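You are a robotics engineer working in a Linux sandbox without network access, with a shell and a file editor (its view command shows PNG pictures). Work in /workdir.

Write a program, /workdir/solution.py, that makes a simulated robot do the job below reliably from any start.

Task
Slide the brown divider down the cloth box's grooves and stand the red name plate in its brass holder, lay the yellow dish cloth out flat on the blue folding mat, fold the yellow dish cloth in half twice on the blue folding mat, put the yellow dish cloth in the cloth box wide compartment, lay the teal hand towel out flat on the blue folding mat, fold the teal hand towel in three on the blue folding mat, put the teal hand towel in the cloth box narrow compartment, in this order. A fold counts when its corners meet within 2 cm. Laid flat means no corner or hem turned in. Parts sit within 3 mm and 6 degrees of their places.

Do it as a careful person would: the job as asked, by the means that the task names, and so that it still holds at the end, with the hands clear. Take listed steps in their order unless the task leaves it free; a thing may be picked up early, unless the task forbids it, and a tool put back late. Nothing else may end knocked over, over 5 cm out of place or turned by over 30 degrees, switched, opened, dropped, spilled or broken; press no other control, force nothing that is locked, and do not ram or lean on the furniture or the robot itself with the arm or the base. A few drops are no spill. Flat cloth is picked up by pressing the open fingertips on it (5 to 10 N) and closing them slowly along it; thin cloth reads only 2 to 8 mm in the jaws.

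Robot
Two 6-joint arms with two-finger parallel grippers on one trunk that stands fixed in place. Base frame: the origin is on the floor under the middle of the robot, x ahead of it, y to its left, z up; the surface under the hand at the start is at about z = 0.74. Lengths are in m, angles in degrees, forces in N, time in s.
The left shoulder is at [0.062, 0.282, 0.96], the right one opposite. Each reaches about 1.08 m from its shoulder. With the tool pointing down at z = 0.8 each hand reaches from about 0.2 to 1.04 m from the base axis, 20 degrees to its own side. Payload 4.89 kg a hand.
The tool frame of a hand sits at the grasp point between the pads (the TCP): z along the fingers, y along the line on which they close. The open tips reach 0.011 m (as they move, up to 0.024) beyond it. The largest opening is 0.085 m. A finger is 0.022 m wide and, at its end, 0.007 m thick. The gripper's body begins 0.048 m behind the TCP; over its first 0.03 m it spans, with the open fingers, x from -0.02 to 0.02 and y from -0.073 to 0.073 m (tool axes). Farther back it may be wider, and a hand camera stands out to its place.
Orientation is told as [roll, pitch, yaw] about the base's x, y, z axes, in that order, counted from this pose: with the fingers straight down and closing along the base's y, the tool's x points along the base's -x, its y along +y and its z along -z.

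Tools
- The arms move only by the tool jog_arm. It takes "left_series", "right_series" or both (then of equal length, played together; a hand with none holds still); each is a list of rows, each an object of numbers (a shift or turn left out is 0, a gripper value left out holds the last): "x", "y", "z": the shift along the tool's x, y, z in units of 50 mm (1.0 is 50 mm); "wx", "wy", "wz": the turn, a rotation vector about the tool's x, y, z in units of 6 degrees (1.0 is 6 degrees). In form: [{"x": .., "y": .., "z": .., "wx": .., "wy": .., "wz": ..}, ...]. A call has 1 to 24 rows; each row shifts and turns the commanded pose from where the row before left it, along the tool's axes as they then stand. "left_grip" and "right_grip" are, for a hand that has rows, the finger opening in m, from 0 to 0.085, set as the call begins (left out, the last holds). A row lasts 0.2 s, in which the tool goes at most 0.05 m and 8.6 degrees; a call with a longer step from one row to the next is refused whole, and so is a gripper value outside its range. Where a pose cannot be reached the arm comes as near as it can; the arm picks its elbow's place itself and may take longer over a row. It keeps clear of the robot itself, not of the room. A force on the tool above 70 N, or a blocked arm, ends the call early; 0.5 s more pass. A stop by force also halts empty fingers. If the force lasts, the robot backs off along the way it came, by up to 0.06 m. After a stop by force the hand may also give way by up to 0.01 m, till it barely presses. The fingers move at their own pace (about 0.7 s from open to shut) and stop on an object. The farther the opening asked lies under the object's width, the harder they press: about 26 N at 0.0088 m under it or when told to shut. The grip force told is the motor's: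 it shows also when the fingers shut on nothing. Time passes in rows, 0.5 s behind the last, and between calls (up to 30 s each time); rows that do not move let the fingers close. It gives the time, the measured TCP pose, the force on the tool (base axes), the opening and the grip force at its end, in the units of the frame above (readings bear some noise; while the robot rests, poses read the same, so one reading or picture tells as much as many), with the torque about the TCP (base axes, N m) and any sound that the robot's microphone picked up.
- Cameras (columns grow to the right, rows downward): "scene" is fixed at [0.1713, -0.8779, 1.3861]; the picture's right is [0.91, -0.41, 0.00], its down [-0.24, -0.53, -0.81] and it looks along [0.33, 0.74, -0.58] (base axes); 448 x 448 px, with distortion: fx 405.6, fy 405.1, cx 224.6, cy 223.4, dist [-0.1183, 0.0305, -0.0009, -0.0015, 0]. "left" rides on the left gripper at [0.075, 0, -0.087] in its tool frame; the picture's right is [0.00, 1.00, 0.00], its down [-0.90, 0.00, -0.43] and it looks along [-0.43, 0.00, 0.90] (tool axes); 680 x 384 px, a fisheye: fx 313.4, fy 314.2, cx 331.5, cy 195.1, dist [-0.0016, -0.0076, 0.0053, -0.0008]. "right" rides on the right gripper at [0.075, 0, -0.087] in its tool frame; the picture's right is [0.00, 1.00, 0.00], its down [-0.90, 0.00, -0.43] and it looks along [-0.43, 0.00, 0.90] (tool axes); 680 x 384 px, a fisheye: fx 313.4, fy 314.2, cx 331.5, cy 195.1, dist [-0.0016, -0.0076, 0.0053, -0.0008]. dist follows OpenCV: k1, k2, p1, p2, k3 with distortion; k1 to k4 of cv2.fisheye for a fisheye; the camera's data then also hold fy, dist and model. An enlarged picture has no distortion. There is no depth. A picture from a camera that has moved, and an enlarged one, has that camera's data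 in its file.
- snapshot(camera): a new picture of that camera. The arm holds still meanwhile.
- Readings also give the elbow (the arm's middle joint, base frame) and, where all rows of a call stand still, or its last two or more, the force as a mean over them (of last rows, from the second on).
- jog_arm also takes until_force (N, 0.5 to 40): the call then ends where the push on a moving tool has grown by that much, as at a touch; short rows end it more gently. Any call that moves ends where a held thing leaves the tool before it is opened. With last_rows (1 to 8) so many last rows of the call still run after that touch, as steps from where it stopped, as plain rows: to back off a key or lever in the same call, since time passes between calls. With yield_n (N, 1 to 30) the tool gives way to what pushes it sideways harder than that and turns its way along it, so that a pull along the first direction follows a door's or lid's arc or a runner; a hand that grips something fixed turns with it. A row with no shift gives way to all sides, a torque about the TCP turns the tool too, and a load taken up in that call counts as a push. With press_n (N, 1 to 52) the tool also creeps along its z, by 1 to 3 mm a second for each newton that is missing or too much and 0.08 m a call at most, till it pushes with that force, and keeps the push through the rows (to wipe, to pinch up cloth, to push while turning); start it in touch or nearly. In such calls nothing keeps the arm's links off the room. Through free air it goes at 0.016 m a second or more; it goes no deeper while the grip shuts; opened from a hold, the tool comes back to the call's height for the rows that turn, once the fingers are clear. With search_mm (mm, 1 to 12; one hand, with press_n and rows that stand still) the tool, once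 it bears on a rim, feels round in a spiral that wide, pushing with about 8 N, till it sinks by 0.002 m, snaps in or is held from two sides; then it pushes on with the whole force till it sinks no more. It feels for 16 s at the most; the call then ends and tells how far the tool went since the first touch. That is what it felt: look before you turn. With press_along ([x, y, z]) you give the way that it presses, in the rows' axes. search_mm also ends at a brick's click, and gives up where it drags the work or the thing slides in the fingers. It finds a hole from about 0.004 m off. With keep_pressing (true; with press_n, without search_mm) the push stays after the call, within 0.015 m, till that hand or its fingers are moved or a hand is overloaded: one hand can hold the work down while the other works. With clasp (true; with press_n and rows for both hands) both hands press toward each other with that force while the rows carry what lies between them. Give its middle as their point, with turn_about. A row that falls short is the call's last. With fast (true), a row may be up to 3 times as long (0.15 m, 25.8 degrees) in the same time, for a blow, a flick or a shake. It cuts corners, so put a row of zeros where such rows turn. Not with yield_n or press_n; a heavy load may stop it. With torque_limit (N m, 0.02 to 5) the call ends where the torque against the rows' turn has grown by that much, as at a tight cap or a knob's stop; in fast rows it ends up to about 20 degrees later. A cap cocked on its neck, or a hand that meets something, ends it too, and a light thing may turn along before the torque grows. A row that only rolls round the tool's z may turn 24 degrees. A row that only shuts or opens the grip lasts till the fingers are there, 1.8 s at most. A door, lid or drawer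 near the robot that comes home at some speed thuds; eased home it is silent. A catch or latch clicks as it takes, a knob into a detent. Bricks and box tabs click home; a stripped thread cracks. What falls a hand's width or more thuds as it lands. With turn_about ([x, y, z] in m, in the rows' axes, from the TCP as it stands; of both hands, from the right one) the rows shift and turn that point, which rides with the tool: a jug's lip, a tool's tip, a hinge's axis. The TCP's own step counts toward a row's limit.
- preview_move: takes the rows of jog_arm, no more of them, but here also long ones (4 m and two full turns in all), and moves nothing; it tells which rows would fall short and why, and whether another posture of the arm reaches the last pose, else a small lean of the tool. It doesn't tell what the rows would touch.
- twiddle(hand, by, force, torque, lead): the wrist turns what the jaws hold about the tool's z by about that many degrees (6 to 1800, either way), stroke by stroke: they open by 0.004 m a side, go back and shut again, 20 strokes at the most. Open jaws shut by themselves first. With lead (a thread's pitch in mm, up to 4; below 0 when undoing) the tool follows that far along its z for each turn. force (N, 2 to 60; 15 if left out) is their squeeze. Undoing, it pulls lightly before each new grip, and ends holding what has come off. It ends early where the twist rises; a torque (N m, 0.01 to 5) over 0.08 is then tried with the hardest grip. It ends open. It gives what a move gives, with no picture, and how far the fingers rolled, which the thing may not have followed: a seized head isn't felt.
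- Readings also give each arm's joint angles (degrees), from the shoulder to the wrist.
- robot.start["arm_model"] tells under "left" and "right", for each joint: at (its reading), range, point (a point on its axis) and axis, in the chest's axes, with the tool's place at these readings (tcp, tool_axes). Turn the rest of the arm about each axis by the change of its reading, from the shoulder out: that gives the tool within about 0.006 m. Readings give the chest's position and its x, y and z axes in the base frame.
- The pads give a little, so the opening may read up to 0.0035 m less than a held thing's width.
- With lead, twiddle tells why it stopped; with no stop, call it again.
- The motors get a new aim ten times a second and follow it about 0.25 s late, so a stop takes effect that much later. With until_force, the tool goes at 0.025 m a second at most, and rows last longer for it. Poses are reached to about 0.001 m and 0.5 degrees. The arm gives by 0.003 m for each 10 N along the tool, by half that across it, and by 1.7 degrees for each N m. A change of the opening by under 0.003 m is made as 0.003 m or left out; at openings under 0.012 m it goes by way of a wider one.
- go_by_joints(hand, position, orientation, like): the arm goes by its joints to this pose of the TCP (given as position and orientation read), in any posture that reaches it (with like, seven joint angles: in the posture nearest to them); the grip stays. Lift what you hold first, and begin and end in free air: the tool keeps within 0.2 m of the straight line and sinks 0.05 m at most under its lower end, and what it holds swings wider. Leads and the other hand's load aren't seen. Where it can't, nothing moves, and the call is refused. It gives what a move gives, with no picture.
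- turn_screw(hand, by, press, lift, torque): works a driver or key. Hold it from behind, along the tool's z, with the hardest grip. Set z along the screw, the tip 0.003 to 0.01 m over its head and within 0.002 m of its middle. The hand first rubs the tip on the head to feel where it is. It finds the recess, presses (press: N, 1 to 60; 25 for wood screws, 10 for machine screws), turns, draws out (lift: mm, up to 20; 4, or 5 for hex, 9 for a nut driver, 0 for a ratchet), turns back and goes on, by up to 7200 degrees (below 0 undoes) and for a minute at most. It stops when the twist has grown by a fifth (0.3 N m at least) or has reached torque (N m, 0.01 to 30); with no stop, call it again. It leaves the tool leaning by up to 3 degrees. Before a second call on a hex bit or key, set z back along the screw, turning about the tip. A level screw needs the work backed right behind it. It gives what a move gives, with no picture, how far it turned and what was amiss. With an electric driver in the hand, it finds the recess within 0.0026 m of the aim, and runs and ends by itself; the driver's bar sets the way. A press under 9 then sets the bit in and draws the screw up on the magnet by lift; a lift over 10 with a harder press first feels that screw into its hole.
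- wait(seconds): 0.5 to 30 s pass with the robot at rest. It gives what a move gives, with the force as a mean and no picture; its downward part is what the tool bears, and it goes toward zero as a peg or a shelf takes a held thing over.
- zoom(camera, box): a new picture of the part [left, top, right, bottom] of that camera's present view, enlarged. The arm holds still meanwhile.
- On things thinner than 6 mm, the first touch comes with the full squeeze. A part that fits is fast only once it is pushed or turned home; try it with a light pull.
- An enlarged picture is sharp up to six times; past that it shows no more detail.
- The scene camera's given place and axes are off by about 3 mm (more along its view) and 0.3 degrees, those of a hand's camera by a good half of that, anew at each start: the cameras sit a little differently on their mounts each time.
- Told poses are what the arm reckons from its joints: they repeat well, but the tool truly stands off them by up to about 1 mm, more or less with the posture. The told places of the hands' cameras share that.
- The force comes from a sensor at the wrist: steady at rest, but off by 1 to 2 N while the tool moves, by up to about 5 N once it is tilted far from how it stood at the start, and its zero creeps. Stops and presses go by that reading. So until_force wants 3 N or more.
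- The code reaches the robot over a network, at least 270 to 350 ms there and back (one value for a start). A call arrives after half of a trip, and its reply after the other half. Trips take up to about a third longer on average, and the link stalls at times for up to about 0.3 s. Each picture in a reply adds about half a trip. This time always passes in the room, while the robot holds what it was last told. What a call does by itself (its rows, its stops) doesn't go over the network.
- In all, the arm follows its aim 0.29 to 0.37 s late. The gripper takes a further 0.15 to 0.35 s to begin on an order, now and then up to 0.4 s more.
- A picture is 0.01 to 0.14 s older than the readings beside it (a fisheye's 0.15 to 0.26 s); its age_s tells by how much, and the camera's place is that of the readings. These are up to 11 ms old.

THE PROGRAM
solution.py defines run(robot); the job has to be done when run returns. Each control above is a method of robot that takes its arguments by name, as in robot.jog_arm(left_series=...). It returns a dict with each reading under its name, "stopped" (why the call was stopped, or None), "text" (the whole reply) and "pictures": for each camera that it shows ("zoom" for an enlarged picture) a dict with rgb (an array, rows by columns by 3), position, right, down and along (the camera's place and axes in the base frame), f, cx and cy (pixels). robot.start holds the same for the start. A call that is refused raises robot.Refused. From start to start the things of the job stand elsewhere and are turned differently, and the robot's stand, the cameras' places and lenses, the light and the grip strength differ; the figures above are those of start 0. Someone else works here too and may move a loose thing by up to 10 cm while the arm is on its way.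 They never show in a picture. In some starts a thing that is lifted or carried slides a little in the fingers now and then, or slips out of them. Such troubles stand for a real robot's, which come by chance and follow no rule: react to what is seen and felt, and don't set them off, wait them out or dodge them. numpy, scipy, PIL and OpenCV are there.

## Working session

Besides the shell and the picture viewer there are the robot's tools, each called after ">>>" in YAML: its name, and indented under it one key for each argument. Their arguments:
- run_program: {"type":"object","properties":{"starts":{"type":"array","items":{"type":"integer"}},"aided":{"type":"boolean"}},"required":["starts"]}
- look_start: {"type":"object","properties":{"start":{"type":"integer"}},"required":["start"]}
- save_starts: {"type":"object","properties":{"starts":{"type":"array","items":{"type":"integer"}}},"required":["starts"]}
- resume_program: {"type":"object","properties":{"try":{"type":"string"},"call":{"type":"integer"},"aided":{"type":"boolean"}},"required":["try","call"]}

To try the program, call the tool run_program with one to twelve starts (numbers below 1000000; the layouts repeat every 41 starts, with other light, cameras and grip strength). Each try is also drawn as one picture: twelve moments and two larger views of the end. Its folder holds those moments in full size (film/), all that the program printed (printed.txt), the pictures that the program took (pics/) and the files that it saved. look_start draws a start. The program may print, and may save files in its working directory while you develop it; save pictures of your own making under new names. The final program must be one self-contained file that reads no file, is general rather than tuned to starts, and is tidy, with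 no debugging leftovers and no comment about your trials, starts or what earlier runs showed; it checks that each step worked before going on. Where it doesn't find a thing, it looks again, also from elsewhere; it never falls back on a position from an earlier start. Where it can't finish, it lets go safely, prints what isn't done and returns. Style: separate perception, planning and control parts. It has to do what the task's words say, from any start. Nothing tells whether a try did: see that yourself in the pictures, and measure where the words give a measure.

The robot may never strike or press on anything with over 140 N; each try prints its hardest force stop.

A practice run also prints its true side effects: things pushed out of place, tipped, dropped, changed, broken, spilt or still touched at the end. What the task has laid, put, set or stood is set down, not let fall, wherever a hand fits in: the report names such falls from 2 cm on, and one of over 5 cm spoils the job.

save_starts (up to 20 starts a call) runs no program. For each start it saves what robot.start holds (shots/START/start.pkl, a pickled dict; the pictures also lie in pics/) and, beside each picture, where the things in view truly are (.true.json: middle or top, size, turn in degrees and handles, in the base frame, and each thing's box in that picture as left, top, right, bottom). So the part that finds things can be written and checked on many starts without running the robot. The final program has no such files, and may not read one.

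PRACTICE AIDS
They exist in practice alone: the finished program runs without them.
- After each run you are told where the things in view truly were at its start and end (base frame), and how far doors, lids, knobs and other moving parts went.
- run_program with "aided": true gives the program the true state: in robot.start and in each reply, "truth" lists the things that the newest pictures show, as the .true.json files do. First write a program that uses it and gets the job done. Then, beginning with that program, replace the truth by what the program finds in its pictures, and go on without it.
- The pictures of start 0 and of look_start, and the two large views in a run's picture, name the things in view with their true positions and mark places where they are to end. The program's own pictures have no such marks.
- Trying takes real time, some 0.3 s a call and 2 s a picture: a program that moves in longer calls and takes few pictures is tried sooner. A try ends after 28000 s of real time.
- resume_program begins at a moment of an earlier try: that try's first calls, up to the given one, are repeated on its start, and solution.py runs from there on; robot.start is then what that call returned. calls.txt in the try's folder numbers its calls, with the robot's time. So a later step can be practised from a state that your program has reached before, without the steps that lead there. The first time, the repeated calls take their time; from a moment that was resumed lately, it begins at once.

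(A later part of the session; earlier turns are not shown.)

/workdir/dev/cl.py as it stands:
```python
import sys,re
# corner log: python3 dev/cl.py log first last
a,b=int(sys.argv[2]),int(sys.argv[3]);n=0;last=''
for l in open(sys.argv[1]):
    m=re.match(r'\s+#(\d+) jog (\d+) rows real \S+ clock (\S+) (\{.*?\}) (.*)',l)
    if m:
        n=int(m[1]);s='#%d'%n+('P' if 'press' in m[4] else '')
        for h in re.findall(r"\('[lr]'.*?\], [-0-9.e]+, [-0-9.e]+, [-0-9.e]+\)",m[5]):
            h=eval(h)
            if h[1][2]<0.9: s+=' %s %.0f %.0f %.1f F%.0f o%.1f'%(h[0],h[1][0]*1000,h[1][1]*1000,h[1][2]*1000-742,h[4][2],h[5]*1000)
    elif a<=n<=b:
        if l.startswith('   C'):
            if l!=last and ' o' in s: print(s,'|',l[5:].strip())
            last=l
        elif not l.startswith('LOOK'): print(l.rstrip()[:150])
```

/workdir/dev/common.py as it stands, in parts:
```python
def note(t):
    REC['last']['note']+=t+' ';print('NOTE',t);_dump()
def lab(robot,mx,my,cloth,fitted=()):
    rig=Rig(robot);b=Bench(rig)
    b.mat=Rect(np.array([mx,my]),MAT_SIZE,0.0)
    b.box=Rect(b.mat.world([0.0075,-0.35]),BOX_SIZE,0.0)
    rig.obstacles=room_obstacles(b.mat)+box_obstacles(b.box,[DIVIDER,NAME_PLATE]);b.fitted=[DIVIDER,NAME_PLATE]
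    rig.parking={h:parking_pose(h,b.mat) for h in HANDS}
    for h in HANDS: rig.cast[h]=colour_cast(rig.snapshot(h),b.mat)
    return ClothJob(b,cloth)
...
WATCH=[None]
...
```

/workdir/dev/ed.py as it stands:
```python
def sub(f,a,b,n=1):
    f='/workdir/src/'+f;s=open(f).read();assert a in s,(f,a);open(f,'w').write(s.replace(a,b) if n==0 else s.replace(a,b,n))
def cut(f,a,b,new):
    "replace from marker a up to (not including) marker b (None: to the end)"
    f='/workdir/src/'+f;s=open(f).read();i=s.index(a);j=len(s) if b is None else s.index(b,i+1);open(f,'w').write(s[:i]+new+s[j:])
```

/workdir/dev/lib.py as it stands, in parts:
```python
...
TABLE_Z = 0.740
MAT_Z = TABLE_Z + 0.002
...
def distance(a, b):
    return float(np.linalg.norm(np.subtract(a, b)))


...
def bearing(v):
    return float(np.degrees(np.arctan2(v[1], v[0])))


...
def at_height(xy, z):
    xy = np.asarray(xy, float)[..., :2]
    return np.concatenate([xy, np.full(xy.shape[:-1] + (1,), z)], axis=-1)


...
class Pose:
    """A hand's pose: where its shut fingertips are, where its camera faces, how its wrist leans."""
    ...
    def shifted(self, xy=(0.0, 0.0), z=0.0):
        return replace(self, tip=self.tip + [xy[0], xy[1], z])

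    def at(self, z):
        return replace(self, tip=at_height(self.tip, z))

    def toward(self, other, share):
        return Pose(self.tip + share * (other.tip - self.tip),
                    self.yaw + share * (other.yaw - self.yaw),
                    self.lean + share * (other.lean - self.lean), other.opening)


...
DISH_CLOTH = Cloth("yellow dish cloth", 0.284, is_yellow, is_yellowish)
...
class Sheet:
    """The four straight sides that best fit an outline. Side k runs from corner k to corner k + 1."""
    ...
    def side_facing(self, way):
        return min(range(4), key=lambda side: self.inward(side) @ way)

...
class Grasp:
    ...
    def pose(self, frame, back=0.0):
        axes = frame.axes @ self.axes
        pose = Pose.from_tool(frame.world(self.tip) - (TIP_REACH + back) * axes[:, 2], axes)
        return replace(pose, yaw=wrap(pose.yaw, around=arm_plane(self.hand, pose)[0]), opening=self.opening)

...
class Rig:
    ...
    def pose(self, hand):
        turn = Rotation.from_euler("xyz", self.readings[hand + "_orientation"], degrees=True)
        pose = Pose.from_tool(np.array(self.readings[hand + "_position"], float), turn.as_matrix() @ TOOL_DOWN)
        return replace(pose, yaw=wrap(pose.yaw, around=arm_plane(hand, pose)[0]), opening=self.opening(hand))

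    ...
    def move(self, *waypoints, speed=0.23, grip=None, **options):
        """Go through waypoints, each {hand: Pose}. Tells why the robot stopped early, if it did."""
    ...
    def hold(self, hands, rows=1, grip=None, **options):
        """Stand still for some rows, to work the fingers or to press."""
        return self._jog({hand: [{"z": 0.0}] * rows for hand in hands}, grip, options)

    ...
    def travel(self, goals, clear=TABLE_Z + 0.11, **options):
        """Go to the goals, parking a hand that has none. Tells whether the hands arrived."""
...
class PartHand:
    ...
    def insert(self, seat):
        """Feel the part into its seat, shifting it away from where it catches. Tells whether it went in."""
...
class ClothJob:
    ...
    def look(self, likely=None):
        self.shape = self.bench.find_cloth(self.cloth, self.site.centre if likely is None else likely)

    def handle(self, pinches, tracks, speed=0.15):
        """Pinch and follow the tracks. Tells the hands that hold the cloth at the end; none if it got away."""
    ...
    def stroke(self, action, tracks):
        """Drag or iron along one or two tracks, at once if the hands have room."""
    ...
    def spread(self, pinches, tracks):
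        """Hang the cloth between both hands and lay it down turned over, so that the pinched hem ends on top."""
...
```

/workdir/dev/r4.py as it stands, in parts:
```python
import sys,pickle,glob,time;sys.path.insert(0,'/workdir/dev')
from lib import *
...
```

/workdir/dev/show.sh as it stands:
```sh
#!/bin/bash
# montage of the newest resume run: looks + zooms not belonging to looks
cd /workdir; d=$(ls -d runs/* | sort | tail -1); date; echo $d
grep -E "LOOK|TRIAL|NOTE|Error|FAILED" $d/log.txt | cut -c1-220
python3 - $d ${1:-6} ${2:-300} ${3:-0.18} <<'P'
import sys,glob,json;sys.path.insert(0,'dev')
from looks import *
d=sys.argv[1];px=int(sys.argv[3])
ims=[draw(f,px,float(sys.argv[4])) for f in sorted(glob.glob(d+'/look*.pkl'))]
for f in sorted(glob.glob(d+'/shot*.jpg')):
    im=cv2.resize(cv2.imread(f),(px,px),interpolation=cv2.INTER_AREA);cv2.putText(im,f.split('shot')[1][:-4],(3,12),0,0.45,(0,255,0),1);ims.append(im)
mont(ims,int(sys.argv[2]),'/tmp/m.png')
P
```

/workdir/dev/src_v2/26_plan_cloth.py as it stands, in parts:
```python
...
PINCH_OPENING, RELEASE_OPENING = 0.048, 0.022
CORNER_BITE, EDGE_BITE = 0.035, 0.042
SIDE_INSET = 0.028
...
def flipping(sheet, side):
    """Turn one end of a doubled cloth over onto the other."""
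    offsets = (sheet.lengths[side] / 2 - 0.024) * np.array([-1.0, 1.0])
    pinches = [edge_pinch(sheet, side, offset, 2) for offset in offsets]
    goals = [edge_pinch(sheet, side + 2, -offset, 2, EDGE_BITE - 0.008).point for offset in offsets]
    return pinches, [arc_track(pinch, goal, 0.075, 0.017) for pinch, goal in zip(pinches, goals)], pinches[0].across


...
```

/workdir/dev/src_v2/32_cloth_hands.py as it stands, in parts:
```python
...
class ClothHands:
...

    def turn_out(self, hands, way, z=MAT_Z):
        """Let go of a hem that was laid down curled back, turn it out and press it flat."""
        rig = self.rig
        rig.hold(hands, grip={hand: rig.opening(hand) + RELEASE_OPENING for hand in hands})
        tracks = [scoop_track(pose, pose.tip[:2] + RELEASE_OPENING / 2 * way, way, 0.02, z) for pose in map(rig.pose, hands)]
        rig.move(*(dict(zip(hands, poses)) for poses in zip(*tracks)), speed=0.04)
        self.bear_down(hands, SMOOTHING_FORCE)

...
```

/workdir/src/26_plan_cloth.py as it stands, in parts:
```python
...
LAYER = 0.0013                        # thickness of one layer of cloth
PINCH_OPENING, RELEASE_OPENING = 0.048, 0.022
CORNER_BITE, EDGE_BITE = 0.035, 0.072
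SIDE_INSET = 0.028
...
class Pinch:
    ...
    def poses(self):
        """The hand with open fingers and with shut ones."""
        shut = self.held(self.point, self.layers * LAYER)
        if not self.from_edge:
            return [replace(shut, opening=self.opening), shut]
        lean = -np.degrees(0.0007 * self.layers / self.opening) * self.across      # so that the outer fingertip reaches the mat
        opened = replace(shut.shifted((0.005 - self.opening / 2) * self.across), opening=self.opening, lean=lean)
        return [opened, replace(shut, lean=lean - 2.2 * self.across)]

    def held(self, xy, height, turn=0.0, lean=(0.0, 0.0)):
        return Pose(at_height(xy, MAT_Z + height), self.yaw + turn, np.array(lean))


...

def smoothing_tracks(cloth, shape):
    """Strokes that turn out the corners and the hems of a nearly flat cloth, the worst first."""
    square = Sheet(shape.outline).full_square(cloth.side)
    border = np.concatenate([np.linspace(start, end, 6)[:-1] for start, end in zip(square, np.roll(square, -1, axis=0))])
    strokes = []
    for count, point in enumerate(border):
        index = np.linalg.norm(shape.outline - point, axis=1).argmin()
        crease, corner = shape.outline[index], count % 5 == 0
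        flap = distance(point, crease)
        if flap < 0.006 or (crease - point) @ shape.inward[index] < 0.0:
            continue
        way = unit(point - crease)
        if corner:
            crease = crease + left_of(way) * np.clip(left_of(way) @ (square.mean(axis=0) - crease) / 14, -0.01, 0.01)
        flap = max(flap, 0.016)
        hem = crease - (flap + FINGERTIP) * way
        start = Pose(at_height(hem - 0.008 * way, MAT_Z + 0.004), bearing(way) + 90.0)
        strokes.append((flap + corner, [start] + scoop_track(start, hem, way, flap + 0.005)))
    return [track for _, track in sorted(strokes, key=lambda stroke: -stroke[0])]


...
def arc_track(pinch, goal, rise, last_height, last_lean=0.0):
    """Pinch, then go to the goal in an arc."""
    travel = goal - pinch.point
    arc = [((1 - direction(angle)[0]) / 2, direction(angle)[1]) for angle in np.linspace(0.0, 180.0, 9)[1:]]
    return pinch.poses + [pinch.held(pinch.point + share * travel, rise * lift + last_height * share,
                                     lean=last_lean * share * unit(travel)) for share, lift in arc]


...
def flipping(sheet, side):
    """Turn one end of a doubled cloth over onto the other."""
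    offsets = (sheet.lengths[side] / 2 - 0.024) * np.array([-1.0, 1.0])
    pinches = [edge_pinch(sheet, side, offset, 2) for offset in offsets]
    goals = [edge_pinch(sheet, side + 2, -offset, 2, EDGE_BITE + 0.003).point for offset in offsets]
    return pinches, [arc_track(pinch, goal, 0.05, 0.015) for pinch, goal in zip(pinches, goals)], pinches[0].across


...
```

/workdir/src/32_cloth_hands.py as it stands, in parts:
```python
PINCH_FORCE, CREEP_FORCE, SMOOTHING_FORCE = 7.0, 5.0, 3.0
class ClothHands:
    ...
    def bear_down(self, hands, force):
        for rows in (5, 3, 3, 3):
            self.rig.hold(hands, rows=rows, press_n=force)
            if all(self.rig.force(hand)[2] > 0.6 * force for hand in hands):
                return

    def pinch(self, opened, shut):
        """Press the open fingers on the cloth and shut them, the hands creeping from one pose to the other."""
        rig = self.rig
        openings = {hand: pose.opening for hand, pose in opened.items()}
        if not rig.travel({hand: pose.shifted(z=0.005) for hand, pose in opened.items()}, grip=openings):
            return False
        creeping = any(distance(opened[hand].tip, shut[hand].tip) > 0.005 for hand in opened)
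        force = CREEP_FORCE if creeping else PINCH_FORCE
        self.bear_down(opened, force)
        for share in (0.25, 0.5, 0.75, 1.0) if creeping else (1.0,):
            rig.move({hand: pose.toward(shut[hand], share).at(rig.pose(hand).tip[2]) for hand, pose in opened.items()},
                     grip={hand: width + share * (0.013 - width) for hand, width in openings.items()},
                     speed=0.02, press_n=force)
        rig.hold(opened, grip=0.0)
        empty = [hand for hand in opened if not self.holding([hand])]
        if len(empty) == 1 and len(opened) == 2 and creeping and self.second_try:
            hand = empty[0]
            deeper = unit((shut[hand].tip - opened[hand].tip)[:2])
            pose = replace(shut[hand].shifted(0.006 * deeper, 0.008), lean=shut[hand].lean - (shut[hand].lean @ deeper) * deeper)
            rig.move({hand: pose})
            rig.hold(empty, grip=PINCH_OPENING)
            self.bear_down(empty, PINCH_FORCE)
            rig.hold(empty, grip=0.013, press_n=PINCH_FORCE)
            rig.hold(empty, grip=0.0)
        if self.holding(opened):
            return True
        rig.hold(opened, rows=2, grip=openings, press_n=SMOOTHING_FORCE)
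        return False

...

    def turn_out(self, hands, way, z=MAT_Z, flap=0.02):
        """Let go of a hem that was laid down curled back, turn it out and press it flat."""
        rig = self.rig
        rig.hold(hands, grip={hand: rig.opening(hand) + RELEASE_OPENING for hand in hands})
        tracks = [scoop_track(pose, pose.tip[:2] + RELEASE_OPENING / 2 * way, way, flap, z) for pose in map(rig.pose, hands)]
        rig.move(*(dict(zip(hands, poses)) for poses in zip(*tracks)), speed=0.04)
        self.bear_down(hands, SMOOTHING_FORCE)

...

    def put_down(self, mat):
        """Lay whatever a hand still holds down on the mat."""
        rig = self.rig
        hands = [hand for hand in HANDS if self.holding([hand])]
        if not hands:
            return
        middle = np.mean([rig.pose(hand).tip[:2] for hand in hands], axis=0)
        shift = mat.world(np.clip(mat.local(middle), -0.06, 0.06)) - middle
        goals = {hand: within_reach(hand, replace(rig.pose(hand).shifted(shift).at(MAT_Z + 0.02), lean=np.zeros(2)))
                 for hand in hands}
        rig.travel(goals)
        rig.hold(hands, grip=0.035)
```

View /tmp/m.png

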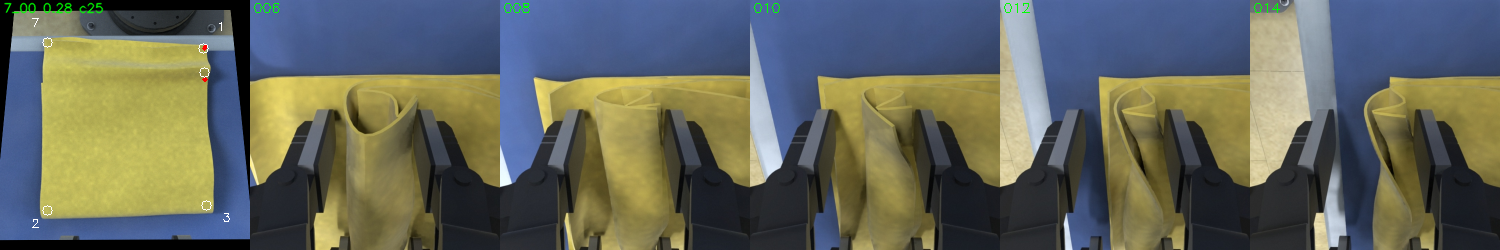

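```bash
cd /workdir && cat > /tmp/e.py <<'E'
import sys;sys.path.insert(0,'/workdir/dev')
from ed import *
sub('26_plan_cloth.py','CORNER_BITE, EDGE_BITE = 0.035, 0.072','CORNER_BITE, EDGE_BITE = 0.035, 0.042')
sub('26_plan_cloth.py','EDGE_BITE + 0.003).point','EDGE_BITE + 0.002).point')
sub('26_plan_cloth.py','arc_track(pinch, goal, 0.05, 0.015)','arc_track(pinch, goal, 0.075, 0.017)')
sub('32_cloth_hands.py','def turn_out(self, hands, way, z=MAT_Z, flap=0.02):','def turn_out(self, hands, way, z=MAT_Z):')
sub('32_cloth_hands.py','way, flap, z) for pose','way, 0.02, z) for pose')
cut('32_cloth_hands.py','    def pinch','        rig.hold(opened, grip=0.0)','''    def gather(self, opened, shut, shares, force):
        """Work the pressing fingers to shares of the way from one pose and opening to the other."""
        rig = self.rig
        for share in shares:
            rig.move({hand: pose.toward(shut[hand], share).at(rig.pose(hand).tip[2]) for hand, pose in opened.items()},
                     grip={hand: pose.opening + share * (shut[hand].opening - pose.opening) for hand, pose in opened.items()},
                     speed=0.02, press_n=force)

    def pinch(self, opened, shut):
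        """Press the open fingers on the cloth and shut them, the hands creeping from one pose to the other."""
        rig = self.rig
        openings = {hand: pose.opening for hand, pose in opened.items()}
        if not rig.travel({hand: pose.shifted(z=0.005) for hand, pose in opened.items()}, grip=openings):
            return False
        creeping = any(distance(opened[hand].tip, shut[hand].tip) > 0.005 for hand in opened)
        force = CREEP_FORCE if creeping else PINCH_FORCE
        self.bear_down(opened, force)
        self.gather(opened, shut, (0.25, 0.5, 0.75, 1.0) if creeping else (1.0,), force)
''')
sub('32_cloth_hands.py','''    def put_down''','''    def uncurl(self, starts, opened, shut):
        """Bend a hem that curls up the other way: pin it, gather a ridge behind it and spread that again."""
        rig = self.rig
        if rig.travel(starts, clear=TABLE_Z + 0.05, grip={hand: pose.opening for hand, pose in opened.items()}):
            rig.move(opened, speed=0.04)
            self.bear_down(opened, CREEP_FORCE)
            self.gather(opened, shut, (0.33, 0.67, 1.0, 0.67, 0.33, 0.0), CREEP_FORCE)

    def put_down''')
sub('26_plan_cloth.py','''        shut = self.held(self.point, self.layers * LAYER)
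''','''        shut = replace(self.held(self.point, self.layers * LAYER), opening=GATHERED)
''')
sub('26_plan_cloth.py','PINCH_OPENING, RELEASE_OPENING = 0.048, 0.022','PINCH_OPENING, GATHERED, RELEASE_OPENING = 0.048, 0.013, 0.022')
sub('32_cloth_hands.py','grip=0.013','grip=GATHERED')
sub('26_plan_cloth.py','''def smoothing_tracks''','''def uncurling_track(hem, outward, layers):
    """One fingertip irons a hem down and stays on it; the other stands still while that one comes near."""
    def hand(reach, opening):
        return Pose(at_height(hem + (reach - opening / 2) * outward, MAT_Z + layers * LAYER + 0.001),
                    bearing(outward) + 90.0, opening=opening)

    return [hand(-0.032, 0.033), hand(-0.006, 0.033), hand(-0.032, 0.007)]


def smoothing_tracks''')
E
python3 /tmp/e.py; cat > dev/t21.py <<'E'
@guarded
def run(robot):
    J=lab(robot,0.52,-0.08,DISH_CLOTH);H=J.hands;rig=J.rig;H.second_try=False;WATCH[0]='yellow'
    J.look()
    sheet=Sheet(J.shape.outline);note('fold2')
    p,t,w=flipping(sheet,sheet.side_facing([1,0]))
    hs=J.handle(p,t,0.1)
    H.turn_out(hs,w,MAT_Z+0.007)
    J.stroke(H.uncurl,[uncurling_track(tr[-1].tip[:2]+0.038*w,w,4) for tr in t])
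    J.look();spread(J,'quarter')
E
dev/b.sh dev/t21.py
```

```text
built
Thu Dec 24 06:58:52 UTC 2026
```

>>> resume_program:
  try: "runs/031_start7"
  call: 97
  aided: true

```text
start 7: the program ran to its end; ended at 262 s after 42 calls; force stops 0; side effects: none; picture: runs/043_start7/film.png
truly, at the start (base frame, m): brown divider middle [0.764, -0.137, 0.768], turned -82.0 degrees; red name plate middle [0.823, -0.129, 0.781], turned -82.0 degrees; yellow dish cloth middle [0.465, 0.197, 0.76], its own corners [[0.442, 0.217, 0.741], [0.45, 0.134, 0.741], [0.519, 0.186, 0.741], [0.449, 0.303, 0.741]], 25% lying open; blue folding mat top [0.52, -0.08, 0.742], turned -90.0 degrees; cloth box wide compartment top [0.587, -0.43, 0.746], turned -90.0 degrees; teal hand towel middle [0.685, 0.207, 0.754], its own corners [[0.764, 0.254, 0.779], [0.758, 0.172, 0.741], [0.714, 0.081, 0.743], [0.553, 0.208, 0.741]], 45% lying open; cloth box narrow compartment top [0.433, -0.43, 0.746], turned -90.0 degrees; cloth box middle [0.535, -0.43, 0.758], turned -90.0 degrees; slotted rest middle [0.794, -0.133, 0.749], turned -82.0 degrees
truly, at the end (base frame, m): brown divider middle [0.764, -0.137, 0.768], turned -82.0 degrees; red name plate middle [0.823, -0.129, 0.781], turned -82.0 degrees; yellow dish cloth middle [0.427, -0.085, 0.747], its own corners [[0.37, -0.018, 0.743], [0.354, -0.021, 0.755], [0.351, -0.019, 0.749], [0.396, -0.02, 0.745]], 28% lying open; blue folding mat top [0.52, -0.08, 0.742], turned -90.0 degrees; cloth box wide compartment top [0.587, -0.43, 0.746], turned -90.0 degrees; teal hand towel middle [0.685, 0.207, 0.754], its own corners [[0.764, 0.254, 0.779], [0.758, 0.172, 0.741], [0.714, 0.081, 0.743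], [0.553, 0.209, 0.743]], 45% lying open; cloth box narrow compartment top [0.433, -0.43, 0.746], turned -90.0 degrees; cloth box middle [0.535, -0.43, 0.758], turned -90.0 degrees; slotted rest middle [0.794, -0.133, 0.749], turned -82.0 degrees
quarter [[2, 2, -5], [-14, -2, 7], [-17, 0, 1], [28, 0, -3]] max 45 len [152, 143, 145, 142]
```

```bash
cd /workdir && python3 dev/cl.py $(ls -d runs/* | tail -1)/log.txt 19 99; dev/show.sh 4 300 0.11 >/dev/null
```

```text
#19 l 620 -40 3.2 F6 o4.0 r 618 -134 2.6 F7 o4.5 | 370,-18,1 622,-19,3 623,-19,12 380,-19,15
#20 l 412 -40 16.0 F4 o4.0 r 416 -136 15.3 F1 o4.5 | 370,-18,1 413,-21,16 414,-20,25 382,-19,16
ACT handle 2 ['right', 'left']
#21 l 412 -41 14.9 F1 o25.9 r 416 -136 14.3 F-0 o26.4 | 370,-18,1 417,-21,17 419,-20,18 381,-19,16
#22 l 367 -40 9.8 F0 o25.9 r 372 -136 9.8 F-0 o26.4 | 370,-18,1 375,-22,16 368,-21,20 375,-19,3
#23P l 367 -41 6.1 F2 o25.9 r 372 -136 5.3 F1 o26.4 | 370,-18,1 371,-23,10 365,-21,17 375,-19,2
#24P l 367 -41 5.9 F2 o25.9 r 372 -136 4.8 F2 o26.4 | 370,-18,1 371,-23,9 364,-21,17 375,-19,2
#25 l 368 -40 48.1 F0 o25.9 r 371 -136 47.4 F-0 o26.4 | 370,-18,1 377,-22,19 368,-21,21 375,-19,5
#26 l 423 -41 5.7 F1 o32.8 r 427 -134 6.5 F1 o33.3 | 370,-18,1 378,-22,20 368,-21,21 375,-19,5
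#27 l 398 -40 5.8 F1 o32.8 r 400 -135 5.8 F0 o33.3 | 370,-18,1 350,-23,14 348,-22,11 373,-18,2
#28P l 399 -40 4.5 F5 o32.8 r 401 -135 3.5 F4 o33.6 | 370,-18,1 351,-23,16 350,-22,14 373,-18,2
#29P l 402 -41 5.3 F4 o23.2 r 403 -135 4.3 F7 o23.7 | 370,-18,1 362,-23,21 358,-20,15 379,-19,2
#30P l 406 -40 5.5 F6 o14.1 r 409 -135 4.3 F6 o14.4 | 370,-18,1 371,-22,20 367,-19,16 387,-18,2
#31P l 411 -41 5.7 F6 o8.3 r 414 -135 5.6 F8 o7.7 | 370,-18,1 378,-22,20 376,-20,16 395,-19,2
#32P l 407 -40 5.7 F4 o15.7 r 410 -135 5.2 F1 o15.7 | 370,-18,1 369,-21,18 369,-19,16 394,-19,2
#33P l 404 -40 5.4 F5 o24.3 r 405 -135 4.4 F3 o24.8 | 370,-18,1 361,-22,17 355,-19,4 394,-19,3
#34P l 398 -40 4.5 F3 o33.6 r 400 -135 3.5 F3 o32.3 | 370,-18,1 354,-23,17 349,-20,5 397,-21,2
```

View /tmp/m.png

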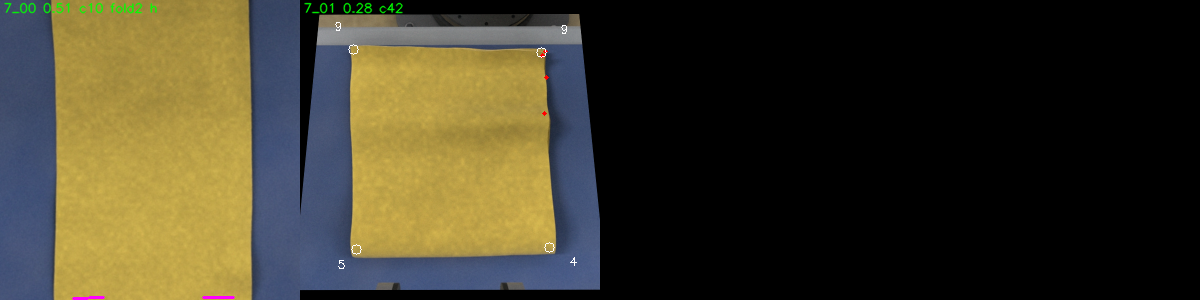

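```bash
cd /workdir && wc -l src/* && cat src/00_head.py src/16_cloth.py
```

```text
  180 src/00_head.py
  130 src/10_camera.py
   57 src/11_edges.py
   53 src/12_mat.py
  176 src/13_parts.py
  213 src/16_cloth.py
  216 src/20_plan_arm.py
  116 src/22_plan_parts.py
  295 src/26_plan_cloth.py
  139 src/30_control.py
   78 src/31_part_hands.py
  113 src/32_cloth_hands.py
   89 src/40_bench.py
   88 src/41_job_parts.py
   92 src/42_job_cloth.py
 2035 total
"""Fit the cloth box with its divider and name plate, then flatten, fold and stow two cloths.

Parts: geometry, perception (pictures -> things), planning (things -> poses),
control (poses -> robot calls) and the job, which looks, acts and checks.
Lengths are in metres, angles in degrees, all in the base frame.
"""
from dataclasses import dataclass, field, replace
from itertools import combinations, product

import cv2
import numpy as np
from scipy import ndimage
from scipy.optimize import least_squares, minimize
from scipy.spatial.transform import Rotation

HANDS = ("left", "right")
SIDE = {"left": 1.0, "right": -1.0}
OTHER = {"left": "right", "right": "left"}

TABLE_Z = 0.740
MAT_Z = TABLE_Z + 0.002
BOX_FLOOR_Z = TABLE_Z + 0.006
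TIP_REACH = 0.024                     # shut fingertips beyond the TCP
FINGER_HALF_WIDTH = 0.011
FINGERTIP = 0.007                     # thickness of a finger's end
WIDE_OPEN = 0.085
CAMERA_MOUNT = np.array([0.075, 0.0, -0.087])
CAMERA_TILT = 25.5
CAMERA_CLEAR_ROWS = 232               # picture rows that the fingers never cover


class StepFailed(Exception):
    """A step of the job could not be finished."""


# =============================================================================
# Geometry
# =============================================================================

TOOL_DOWN = np.diag([-1.0, 1.0, -1.0])


def unit(v):
    v = np.asarray(v, float)
    return v / max(np.linalg.norm(v), 1e-9)


def distance(a, b):
    return float(np.linalg.norm(np.subtract(a, b)))


def direction(degrees):
    return np.array([np.cos(np.radians(degrees)), np.sin(np.radians(degrees))])


def bearing(v):
    return float(np.degrees(np.arctan2(v[1], v[0])))


def left_of(v):
    return np.array([-v[1], v[0]])


def wrap(angle, around=0.0, period=360.0):
    return (angle - around + period / 2) % period + around - period / 2


def at_height(xy, z):
    xy = np.asarray(xy, float)[..., :2]
    return np.concatenate([xy, np.full(xy.shape[:-1] + (1,), z)], axis=-1)


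def ramp(value, zero, one):
    """0 at `zero`, 1 at `one`, linear in between."""
    return float(np.clip((value - zero) / (one - zero), 0.0, 1.0))


def crossing(first, second):
    """Where two lines, each a point and a direction, meet."""
    normals = np.array([left_of(first[1]), left_of(second[1])])
    return np.linalg.lstsq(normals, [normals[0] @ first[0], normals[1] @ second[0]], rcond=None)[0]


def rotation(vector):
    return cv2.Rodrigues(np.radians(np.asarray(vector, float)))[0]


def leaning(lean):
    """The rotation that tips the vertical toward the level vector `lean` (degrees)."""
    return rotation([-lean[1], lean[0], 0.0])


@dataclass
class Pose:
    """A hand's pose: where its shut fingertips are, where its camera faces, how its wrist leans."""
    tip: np.ndarray
    yaw: float
    lean: np.ndarray = field(default_factory=lambda: np.zeros(2))
    opening: float = 0.0

    @classmethod
    def from_tool(cls, tcp, axes):
        up = -axes[:, 2]
        lean = unit(up[:2]) * np.degrees(np.arccos(np.clip(up[2], -1, 1)))
        upright = leaning(lean).T @ axes @ TOOL_DOWN
        return cls(tcp + TIP_REACH * axes[:, 2], bearing(upright[:, 0]), lean)

    @property
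    def axes(self):
        return leaning(self.lean) @ rotation([0.0, 0.0, self.yaw]) @ TOOL_DOWN

    @property
    def tcp(self):
        return self.tip - TIP_REACH * self.axes[:, 2]

    def shifted(self, xy=(0.0, 0.0), z=0.0):
        return replace(self, tip=self.tip + [xy[0], xy[1], z])

    def at(self, z):
        return replace(self, tip=at_height(self.tip, z))

    def toward(self, other, share):
        return Pose(self.tip + share * (other.tip - self.tip),
                    self.yaw + share * (other.yaw - self.yaw),
                    self.lean + share * (other.lean - self.lean), other.opening)


@dataclass
class Rect:
    """A level rectangle; size[0] runs along `yaw`."""
    centre: np.ndarray
    size: np.ndarray
    yaw: float

    @classmethod
    def around(cls, points):
        """The smallest rectangle round the points, its first axis nearest to the base's x."""
        centre, size, angle = cv2.minAreaRect(np.float32(points))
        yaw = wrap(angle, period=90.0)
        swapped = round((angle - yaw) / 90.0) % 2
        return cls(np.array(centre), np.array(size[::-1] if swapped else size), yaw)

    @property
    def axes(self):
        return np.array([direction(self.yaw), direction(self.yaw + 90.0)])

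    def world(self, local):
        return self.centre + np.asarray(local, float) @ self.axes

    def local(self, world):
        return (np.asarray(world, float)[..., :2] - self.centre) @ self.axes.T

    def corners(self, margin=0.0):
        """Counter-clockwise, from the near right one."""
        return self.world(np.array([[-1, -1], [1, -1], [1, 1], [-1, 1]]) * (self.size / 2 + margin))

    def overhang(self, points):
        """How far each point lies outside (negative: inside)."""
        return np.max(np.abs(self.local(points)) - self.size / 2, axis=-1)

@dataclass
class Frame:
    """Where a rigid thing is: its middle, and its axes as columns."""
    centre: np.ndarray
    axes: np.ndarray

    def world(self, local):
        return self.centre + np.asarray(local, float) @ self.axes.T

    def local(self, world):
        return (np.asarray(world, float) - self.centre) @ self.axes

    def moved(self, shift=(0.0, 0.0, 0.0), turn=(0.0, 0.0, 0.0)):
        """Shifted along its own axes and turned about them."""
        return Frame(self.world(shift), self.axes @ rotation(turn))

    def raised(self, z):
        return Frame(self.centre + [0.0, 0.0, z], self.axes)



# =============================================================================
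# Perception: cloth
# =============================================================================

@dataclass(frozen=True)
class Cloth:
    name: str
    side: float
    sure_colour: object
    edge_colour: object


DISH_CLOTH = Cloth("yellow dish cloth", 0.284, is_yellow, is_yellowish)
HAND_TOWEL = Cloth("teal hand towel", 0.245, is_teal, is_tealish)


def cloth_mask(cloth, raster, image):
    """Where the cloth is in a top view; or None."""
    colours = chroma(image)
    sure = cv2.morphologyEx(np.uint8(cloth.sure_colour(*colours)), cv2.MORPH_CLOSE, raster.disc(0.003))
    core = raster.blob(sure, 0.008, 0.002)
    if core is None:
        return None
    near = cv2.dilate(np.uint8(core), raster.disc(0.014)) > 0
    return raster.blob(core | (near & cloth.edge_colour(*colours)), 0.0015, 0.002)


def weave(image, mask):
    """The cloth's fine pattern at even contrast, zero off the cloth."""
    inside = np.float32(cv2.erode(np.uint8(mask), np.ones((5, 5), np.uint8)))

    def smooth(values, sigma):
        return cv2.GaussianBlur(values * inside, (0, 0), sigma) / (cv2.GaussianBlur(inside, (0, 0), sigma) + 1e-4)

    shade = np.log(image.sum(axis=2) + 10.0)
    detail = smooth(shade, 0.9) - smooth(shade, 3.0)
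    return inside * detail / np.sqrt(smooth(detail ** 2, 3.0) + 1e-7)


def height_map(raster, pictures, images, masks, z):
    """The cloth's height over the plane z at each cell of the first view, by a plane sweep."""
    weaves = [weave(image, mask) for image, mask in zip(images, masks)]
    heights = np.arange(-0.006, 0.062, 0.001)
    eye = pictures[0].position
    agreement = []
    for height in heights:
        total, squares = weaves[0].copy(), weaves[0] ** 2
        for picture, pattern in zip(pictures[1:], weaves[1:]):
            other = picture.position
            shrink, grow = 1 - height / (eye[2] - z), 1 / (1 - height / (other[2] - z))
            corner = other[:2] + (eye[:2] + (raster.origin - eye[:2]) * shrink - other[:2]) * grow
            row, column = (corner - raster.origin) / raster.step
            warp = np.array([[shrink * grow, 0, column], [0, shrink * grow, row]])
            moved = cv2.warpAffine(pattern, warp, raster.shape[::-1], flags=cv2.INTER_CUBIC | cv2.WARP_INVERSE_MAP)
            total += moved
            squares += moved ** 2
        agreement.append(cv2.GaussianBlur(total ** 2 - squares, (0, 0), 0.003 / raster.step))
    best = cv2.medianBlur(np.uint8(np.argmax(agreement, axis=0)), 7)
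    return np.where(masks[0], heights[best], 0.0)


@dataclass
class Vertex:
    """A point where the cloth's outline turns outward."""
    index: int                # along the outline
    point: np.ndarray
    legs: tuple               # the outline's directions from it, ahead and back
    angle: float
    blunt: float              # how far the tip is rounded off
    height: float             # of the cloth just behind it
    bend: float               # how far its legs are from straight

    @property
    def inward(self):
        return unit(self.legs[0] + self.legs[1])

    @property
    def cornerness(self):
        """How much this looks like one of the cloth's own corners, lying free."""
        square = ramp(abs(self.angle - 90.0), 22.0, 8.0) * ramp(self.blunt, 0.004, 0.002)
        return square * (0.35 + 0.65 * ramp(self.height, 0.016, 0.007))


class ClothShape:
    """A cloth as it lies: outline, heights and the vertices of the outline."""

    def __init__(self, raster, mask, heights, eye, z):
        self.raster, self.mask, self.heights = raster, mask, heights
        self.seen = raster.outline(mask)
        ahead = np.roll(self.seen, -4, axis=0) - np.roll(self.seen, 4, axis=0)
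        self.inward = left_of(ahead.T).T / np.linalg.norm(ahead, axis=1, keepdims=True).clip(1e-9)
        rim = raster.read(heights, self.seen + 0.005 * self.inward)
        self.rim = ndimage.median_filter(rim, 11, mode="wrap")
        parallax = 1 - ndimage.gaussian_filter1d(self.rim.clip(0), 4, mode="wrap") / (eye[2] - z)
        self.outline = eye[:2] + (self.seen - eye[:2]) * parallax[:, None]
        self.area = cv2.contourArea(np.float32(self.outline))
        self.centre = raster.xy[mask].mean(axis=0)
        self.bounds = Rect.around(self.outline)
        self.turn = self._turning(10)
        peaks = (self.turn == ndimage.maximum_filter1d(self.turn, 25, mode="wrap")) & (self.turn > 28.0)
        self.vertices = [self._vertex(index) for index in np.flatnonzero(peaks)]

    def _turning(self, span):
        """Degrees by which the outline turns at each point, outward vertices positive."""
        before = self.seen - np.roll(self.seen, span, axis=0)
        after = np.roll(self.seen, -span, axis=0) - self.seen
        return np.degrees(np.arctan2(np.sum(left_of(before.T).T * after, axis=1), np.sum(before * after, axis=1)))

    def _vertex(self, index):
        legs, bend = [], 0.0
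        for way in (1, -1):
            points = self.seen.take(index + way * np.arange(4, 24), axis=0, mode="wrap")
            middle = points.mean(axis=0)
            along = unit(points[10:].mean(axis=0) - points[:10].mean(axis=0))
            bend = max(bend, np.abs((points - middle) @ left_of(along)).max())
            legs.append((middle, along))
        (_, ahead), (_, back) = legs
        apex = crossing(*legs)
        behind = self.mask & (np.linalg.norm(self.raster.xy - self.seen[index], axis=-1) < 0.03)
        return Vertex(index, self.outline[index], (ahead, back), abs(wrap(bearing(back) - bearing(ahead))),
                      float(np.linalg.norm(self.seen - apex, axis=1).min()),
                      float(np.percentile(self.heights[behind], 70)), bend)

    def edge_end(self, vertex, way):
        """Steps from a vertex to where the outline next kinks, in or out."""
        turn = self.turn.take(vertex.index + way * np.arange(len(self.seen) // 2), mode="wrap")
        kinks = np.flatnonzero((turn[15:] > 28.0) | (turn[15:] < -22.0)) + 15
        if not len(kinks):
            return len(turn)
        return int(kinks[0] + np.argmax(np.sign(turn[kinks[0]]) * turn[kinks[0]:kinks[0] + 14]))


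class Sheet:
    """The four straight sides that best fit an outline. Side k runs from corner k to corner k + 1."""

    def __init__(self, outline):
        self.outline = outline
        bounds = Rect.around(outline)
        self.corners = bounds.corners()
        for _ in range(2):
            lines = [self._line(side, 0.4 * bounds.size.min()) for side in range(4)]
            self.corners = np.array([crossing(lines[k - 1], lines[k]) for k in range(4)])
        self.centre = self.corners.mean(axis=0)
        self.lengths = np.linalg.norm(np.roll(self.corners, -1, axis=0) - self.corners, axis=1)

    def ends(self, side):
        return self.corners[side % 4], self.corners[(side + 1) % 4]

    def inward(self, side):
        start, end = self.ends(side)
        return left_of(unit(end - start))

    def side_facing(self, way):
        return min(range(4), key=lambda side: self.inward(side) @ way)

    def _line(self, side, band):
        start, end = self.ends(side)
        share = (self.outline - start) @ (end - start) / max(distance(start, end) ** 2, 1e-9)
        points = self.outline[(np.abs(share - 0.5) < 0.42) & ((self.outline - start) @ self.inward(side) < band)]
        if len(points) < 5:
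            return start, end - start
        line = cv2.fitLine(np.float32(1000 * points), cv2.DIST_HUBER, 0, 0.01, 0.001).ravel()
        return line[2:] / 1000.0, line[:2]

    def full_square(self, side):
        """The corners of the square of that size which holds the outline and runs along most of it."""
        def misfit(square):
            outside = square.overhang(self.outline[::4])
            return np.mean(np.log1p((outside / 0.0015) ** 2) + outside.clip(0) / 0.001)

        squares = [Rect(self.corners[k] + side / 2 * np.sign((self.centre - self.corners[k]) @ axes.T) @ axes,
                        np.array([side, side]), bearing(axes[0]))
                   for k in range(4) for axes in (np.array([self.inward(j), left_of(self.inward(j))]) for j in (k - 1, k))]
        best = min(squares, key=misfit)
        x, y, yaw = minimize(lambda p: misfit(Rect(best.centre + p[:2] / 200, best.size, best.yaw + p[2])), np.zeros(3),
                             method="Powell").x
        return Rect(best.centre + np.array([x, y]) / 200, best.size, best.yaw + yaw).corners()

    def missing(self, points):
        """How far each point lies outside the cloth."""
        border = np.float32(self.outline)
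        return np.array([-cv2.pointPolygonTest(border, tuple(map(float, point)), True) for point in points])

    @property
    def corner_dents(self):
        return self.missing(self.corners)

    @property
    def side_dents(self):
        return np.array([self.missing(np.linspace(*self.ends(side), 31)[3:-3]).max() for side in range(4)])


def measure_cloth(cloth, pictures, region, z):
    """The ClothShape in a region seen from several places; or None if the views do not agree on it."""
    coarse = Raster(region, 0.002)
    found = cloth_mask(cloth, coarse, coarse.view(pictures[0], z))
    if found is None:
        return None
    raster = Raster(coarse.xy[found], 0.0007, margin=0.025)
    images = [raster.view(picture, z) for picture in pictures]
    masks = [cloth_mask(cloth, raster, image) for image in images]
    if any(mask is None or np.mean(mask[masks[0]]) < 0.8 for mask in masks):
        return None
    return ClothShape(raster, masks[0], height_map(raster, pictures, images, masks, z), pictures[0].position, z)


def spot_cloth(cloth, picture, mat):
    """The rough outline of a cloth anywhere on the table; or None."""
    raster = Raster(table_top(mat).corners(0.01), 0.002)
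    mask = cloth_mask(cloth, raster, raster.view(picture, MAT_Z + 0.005))
    return None if mask is None else raster.outline(mask, 0.005)
```

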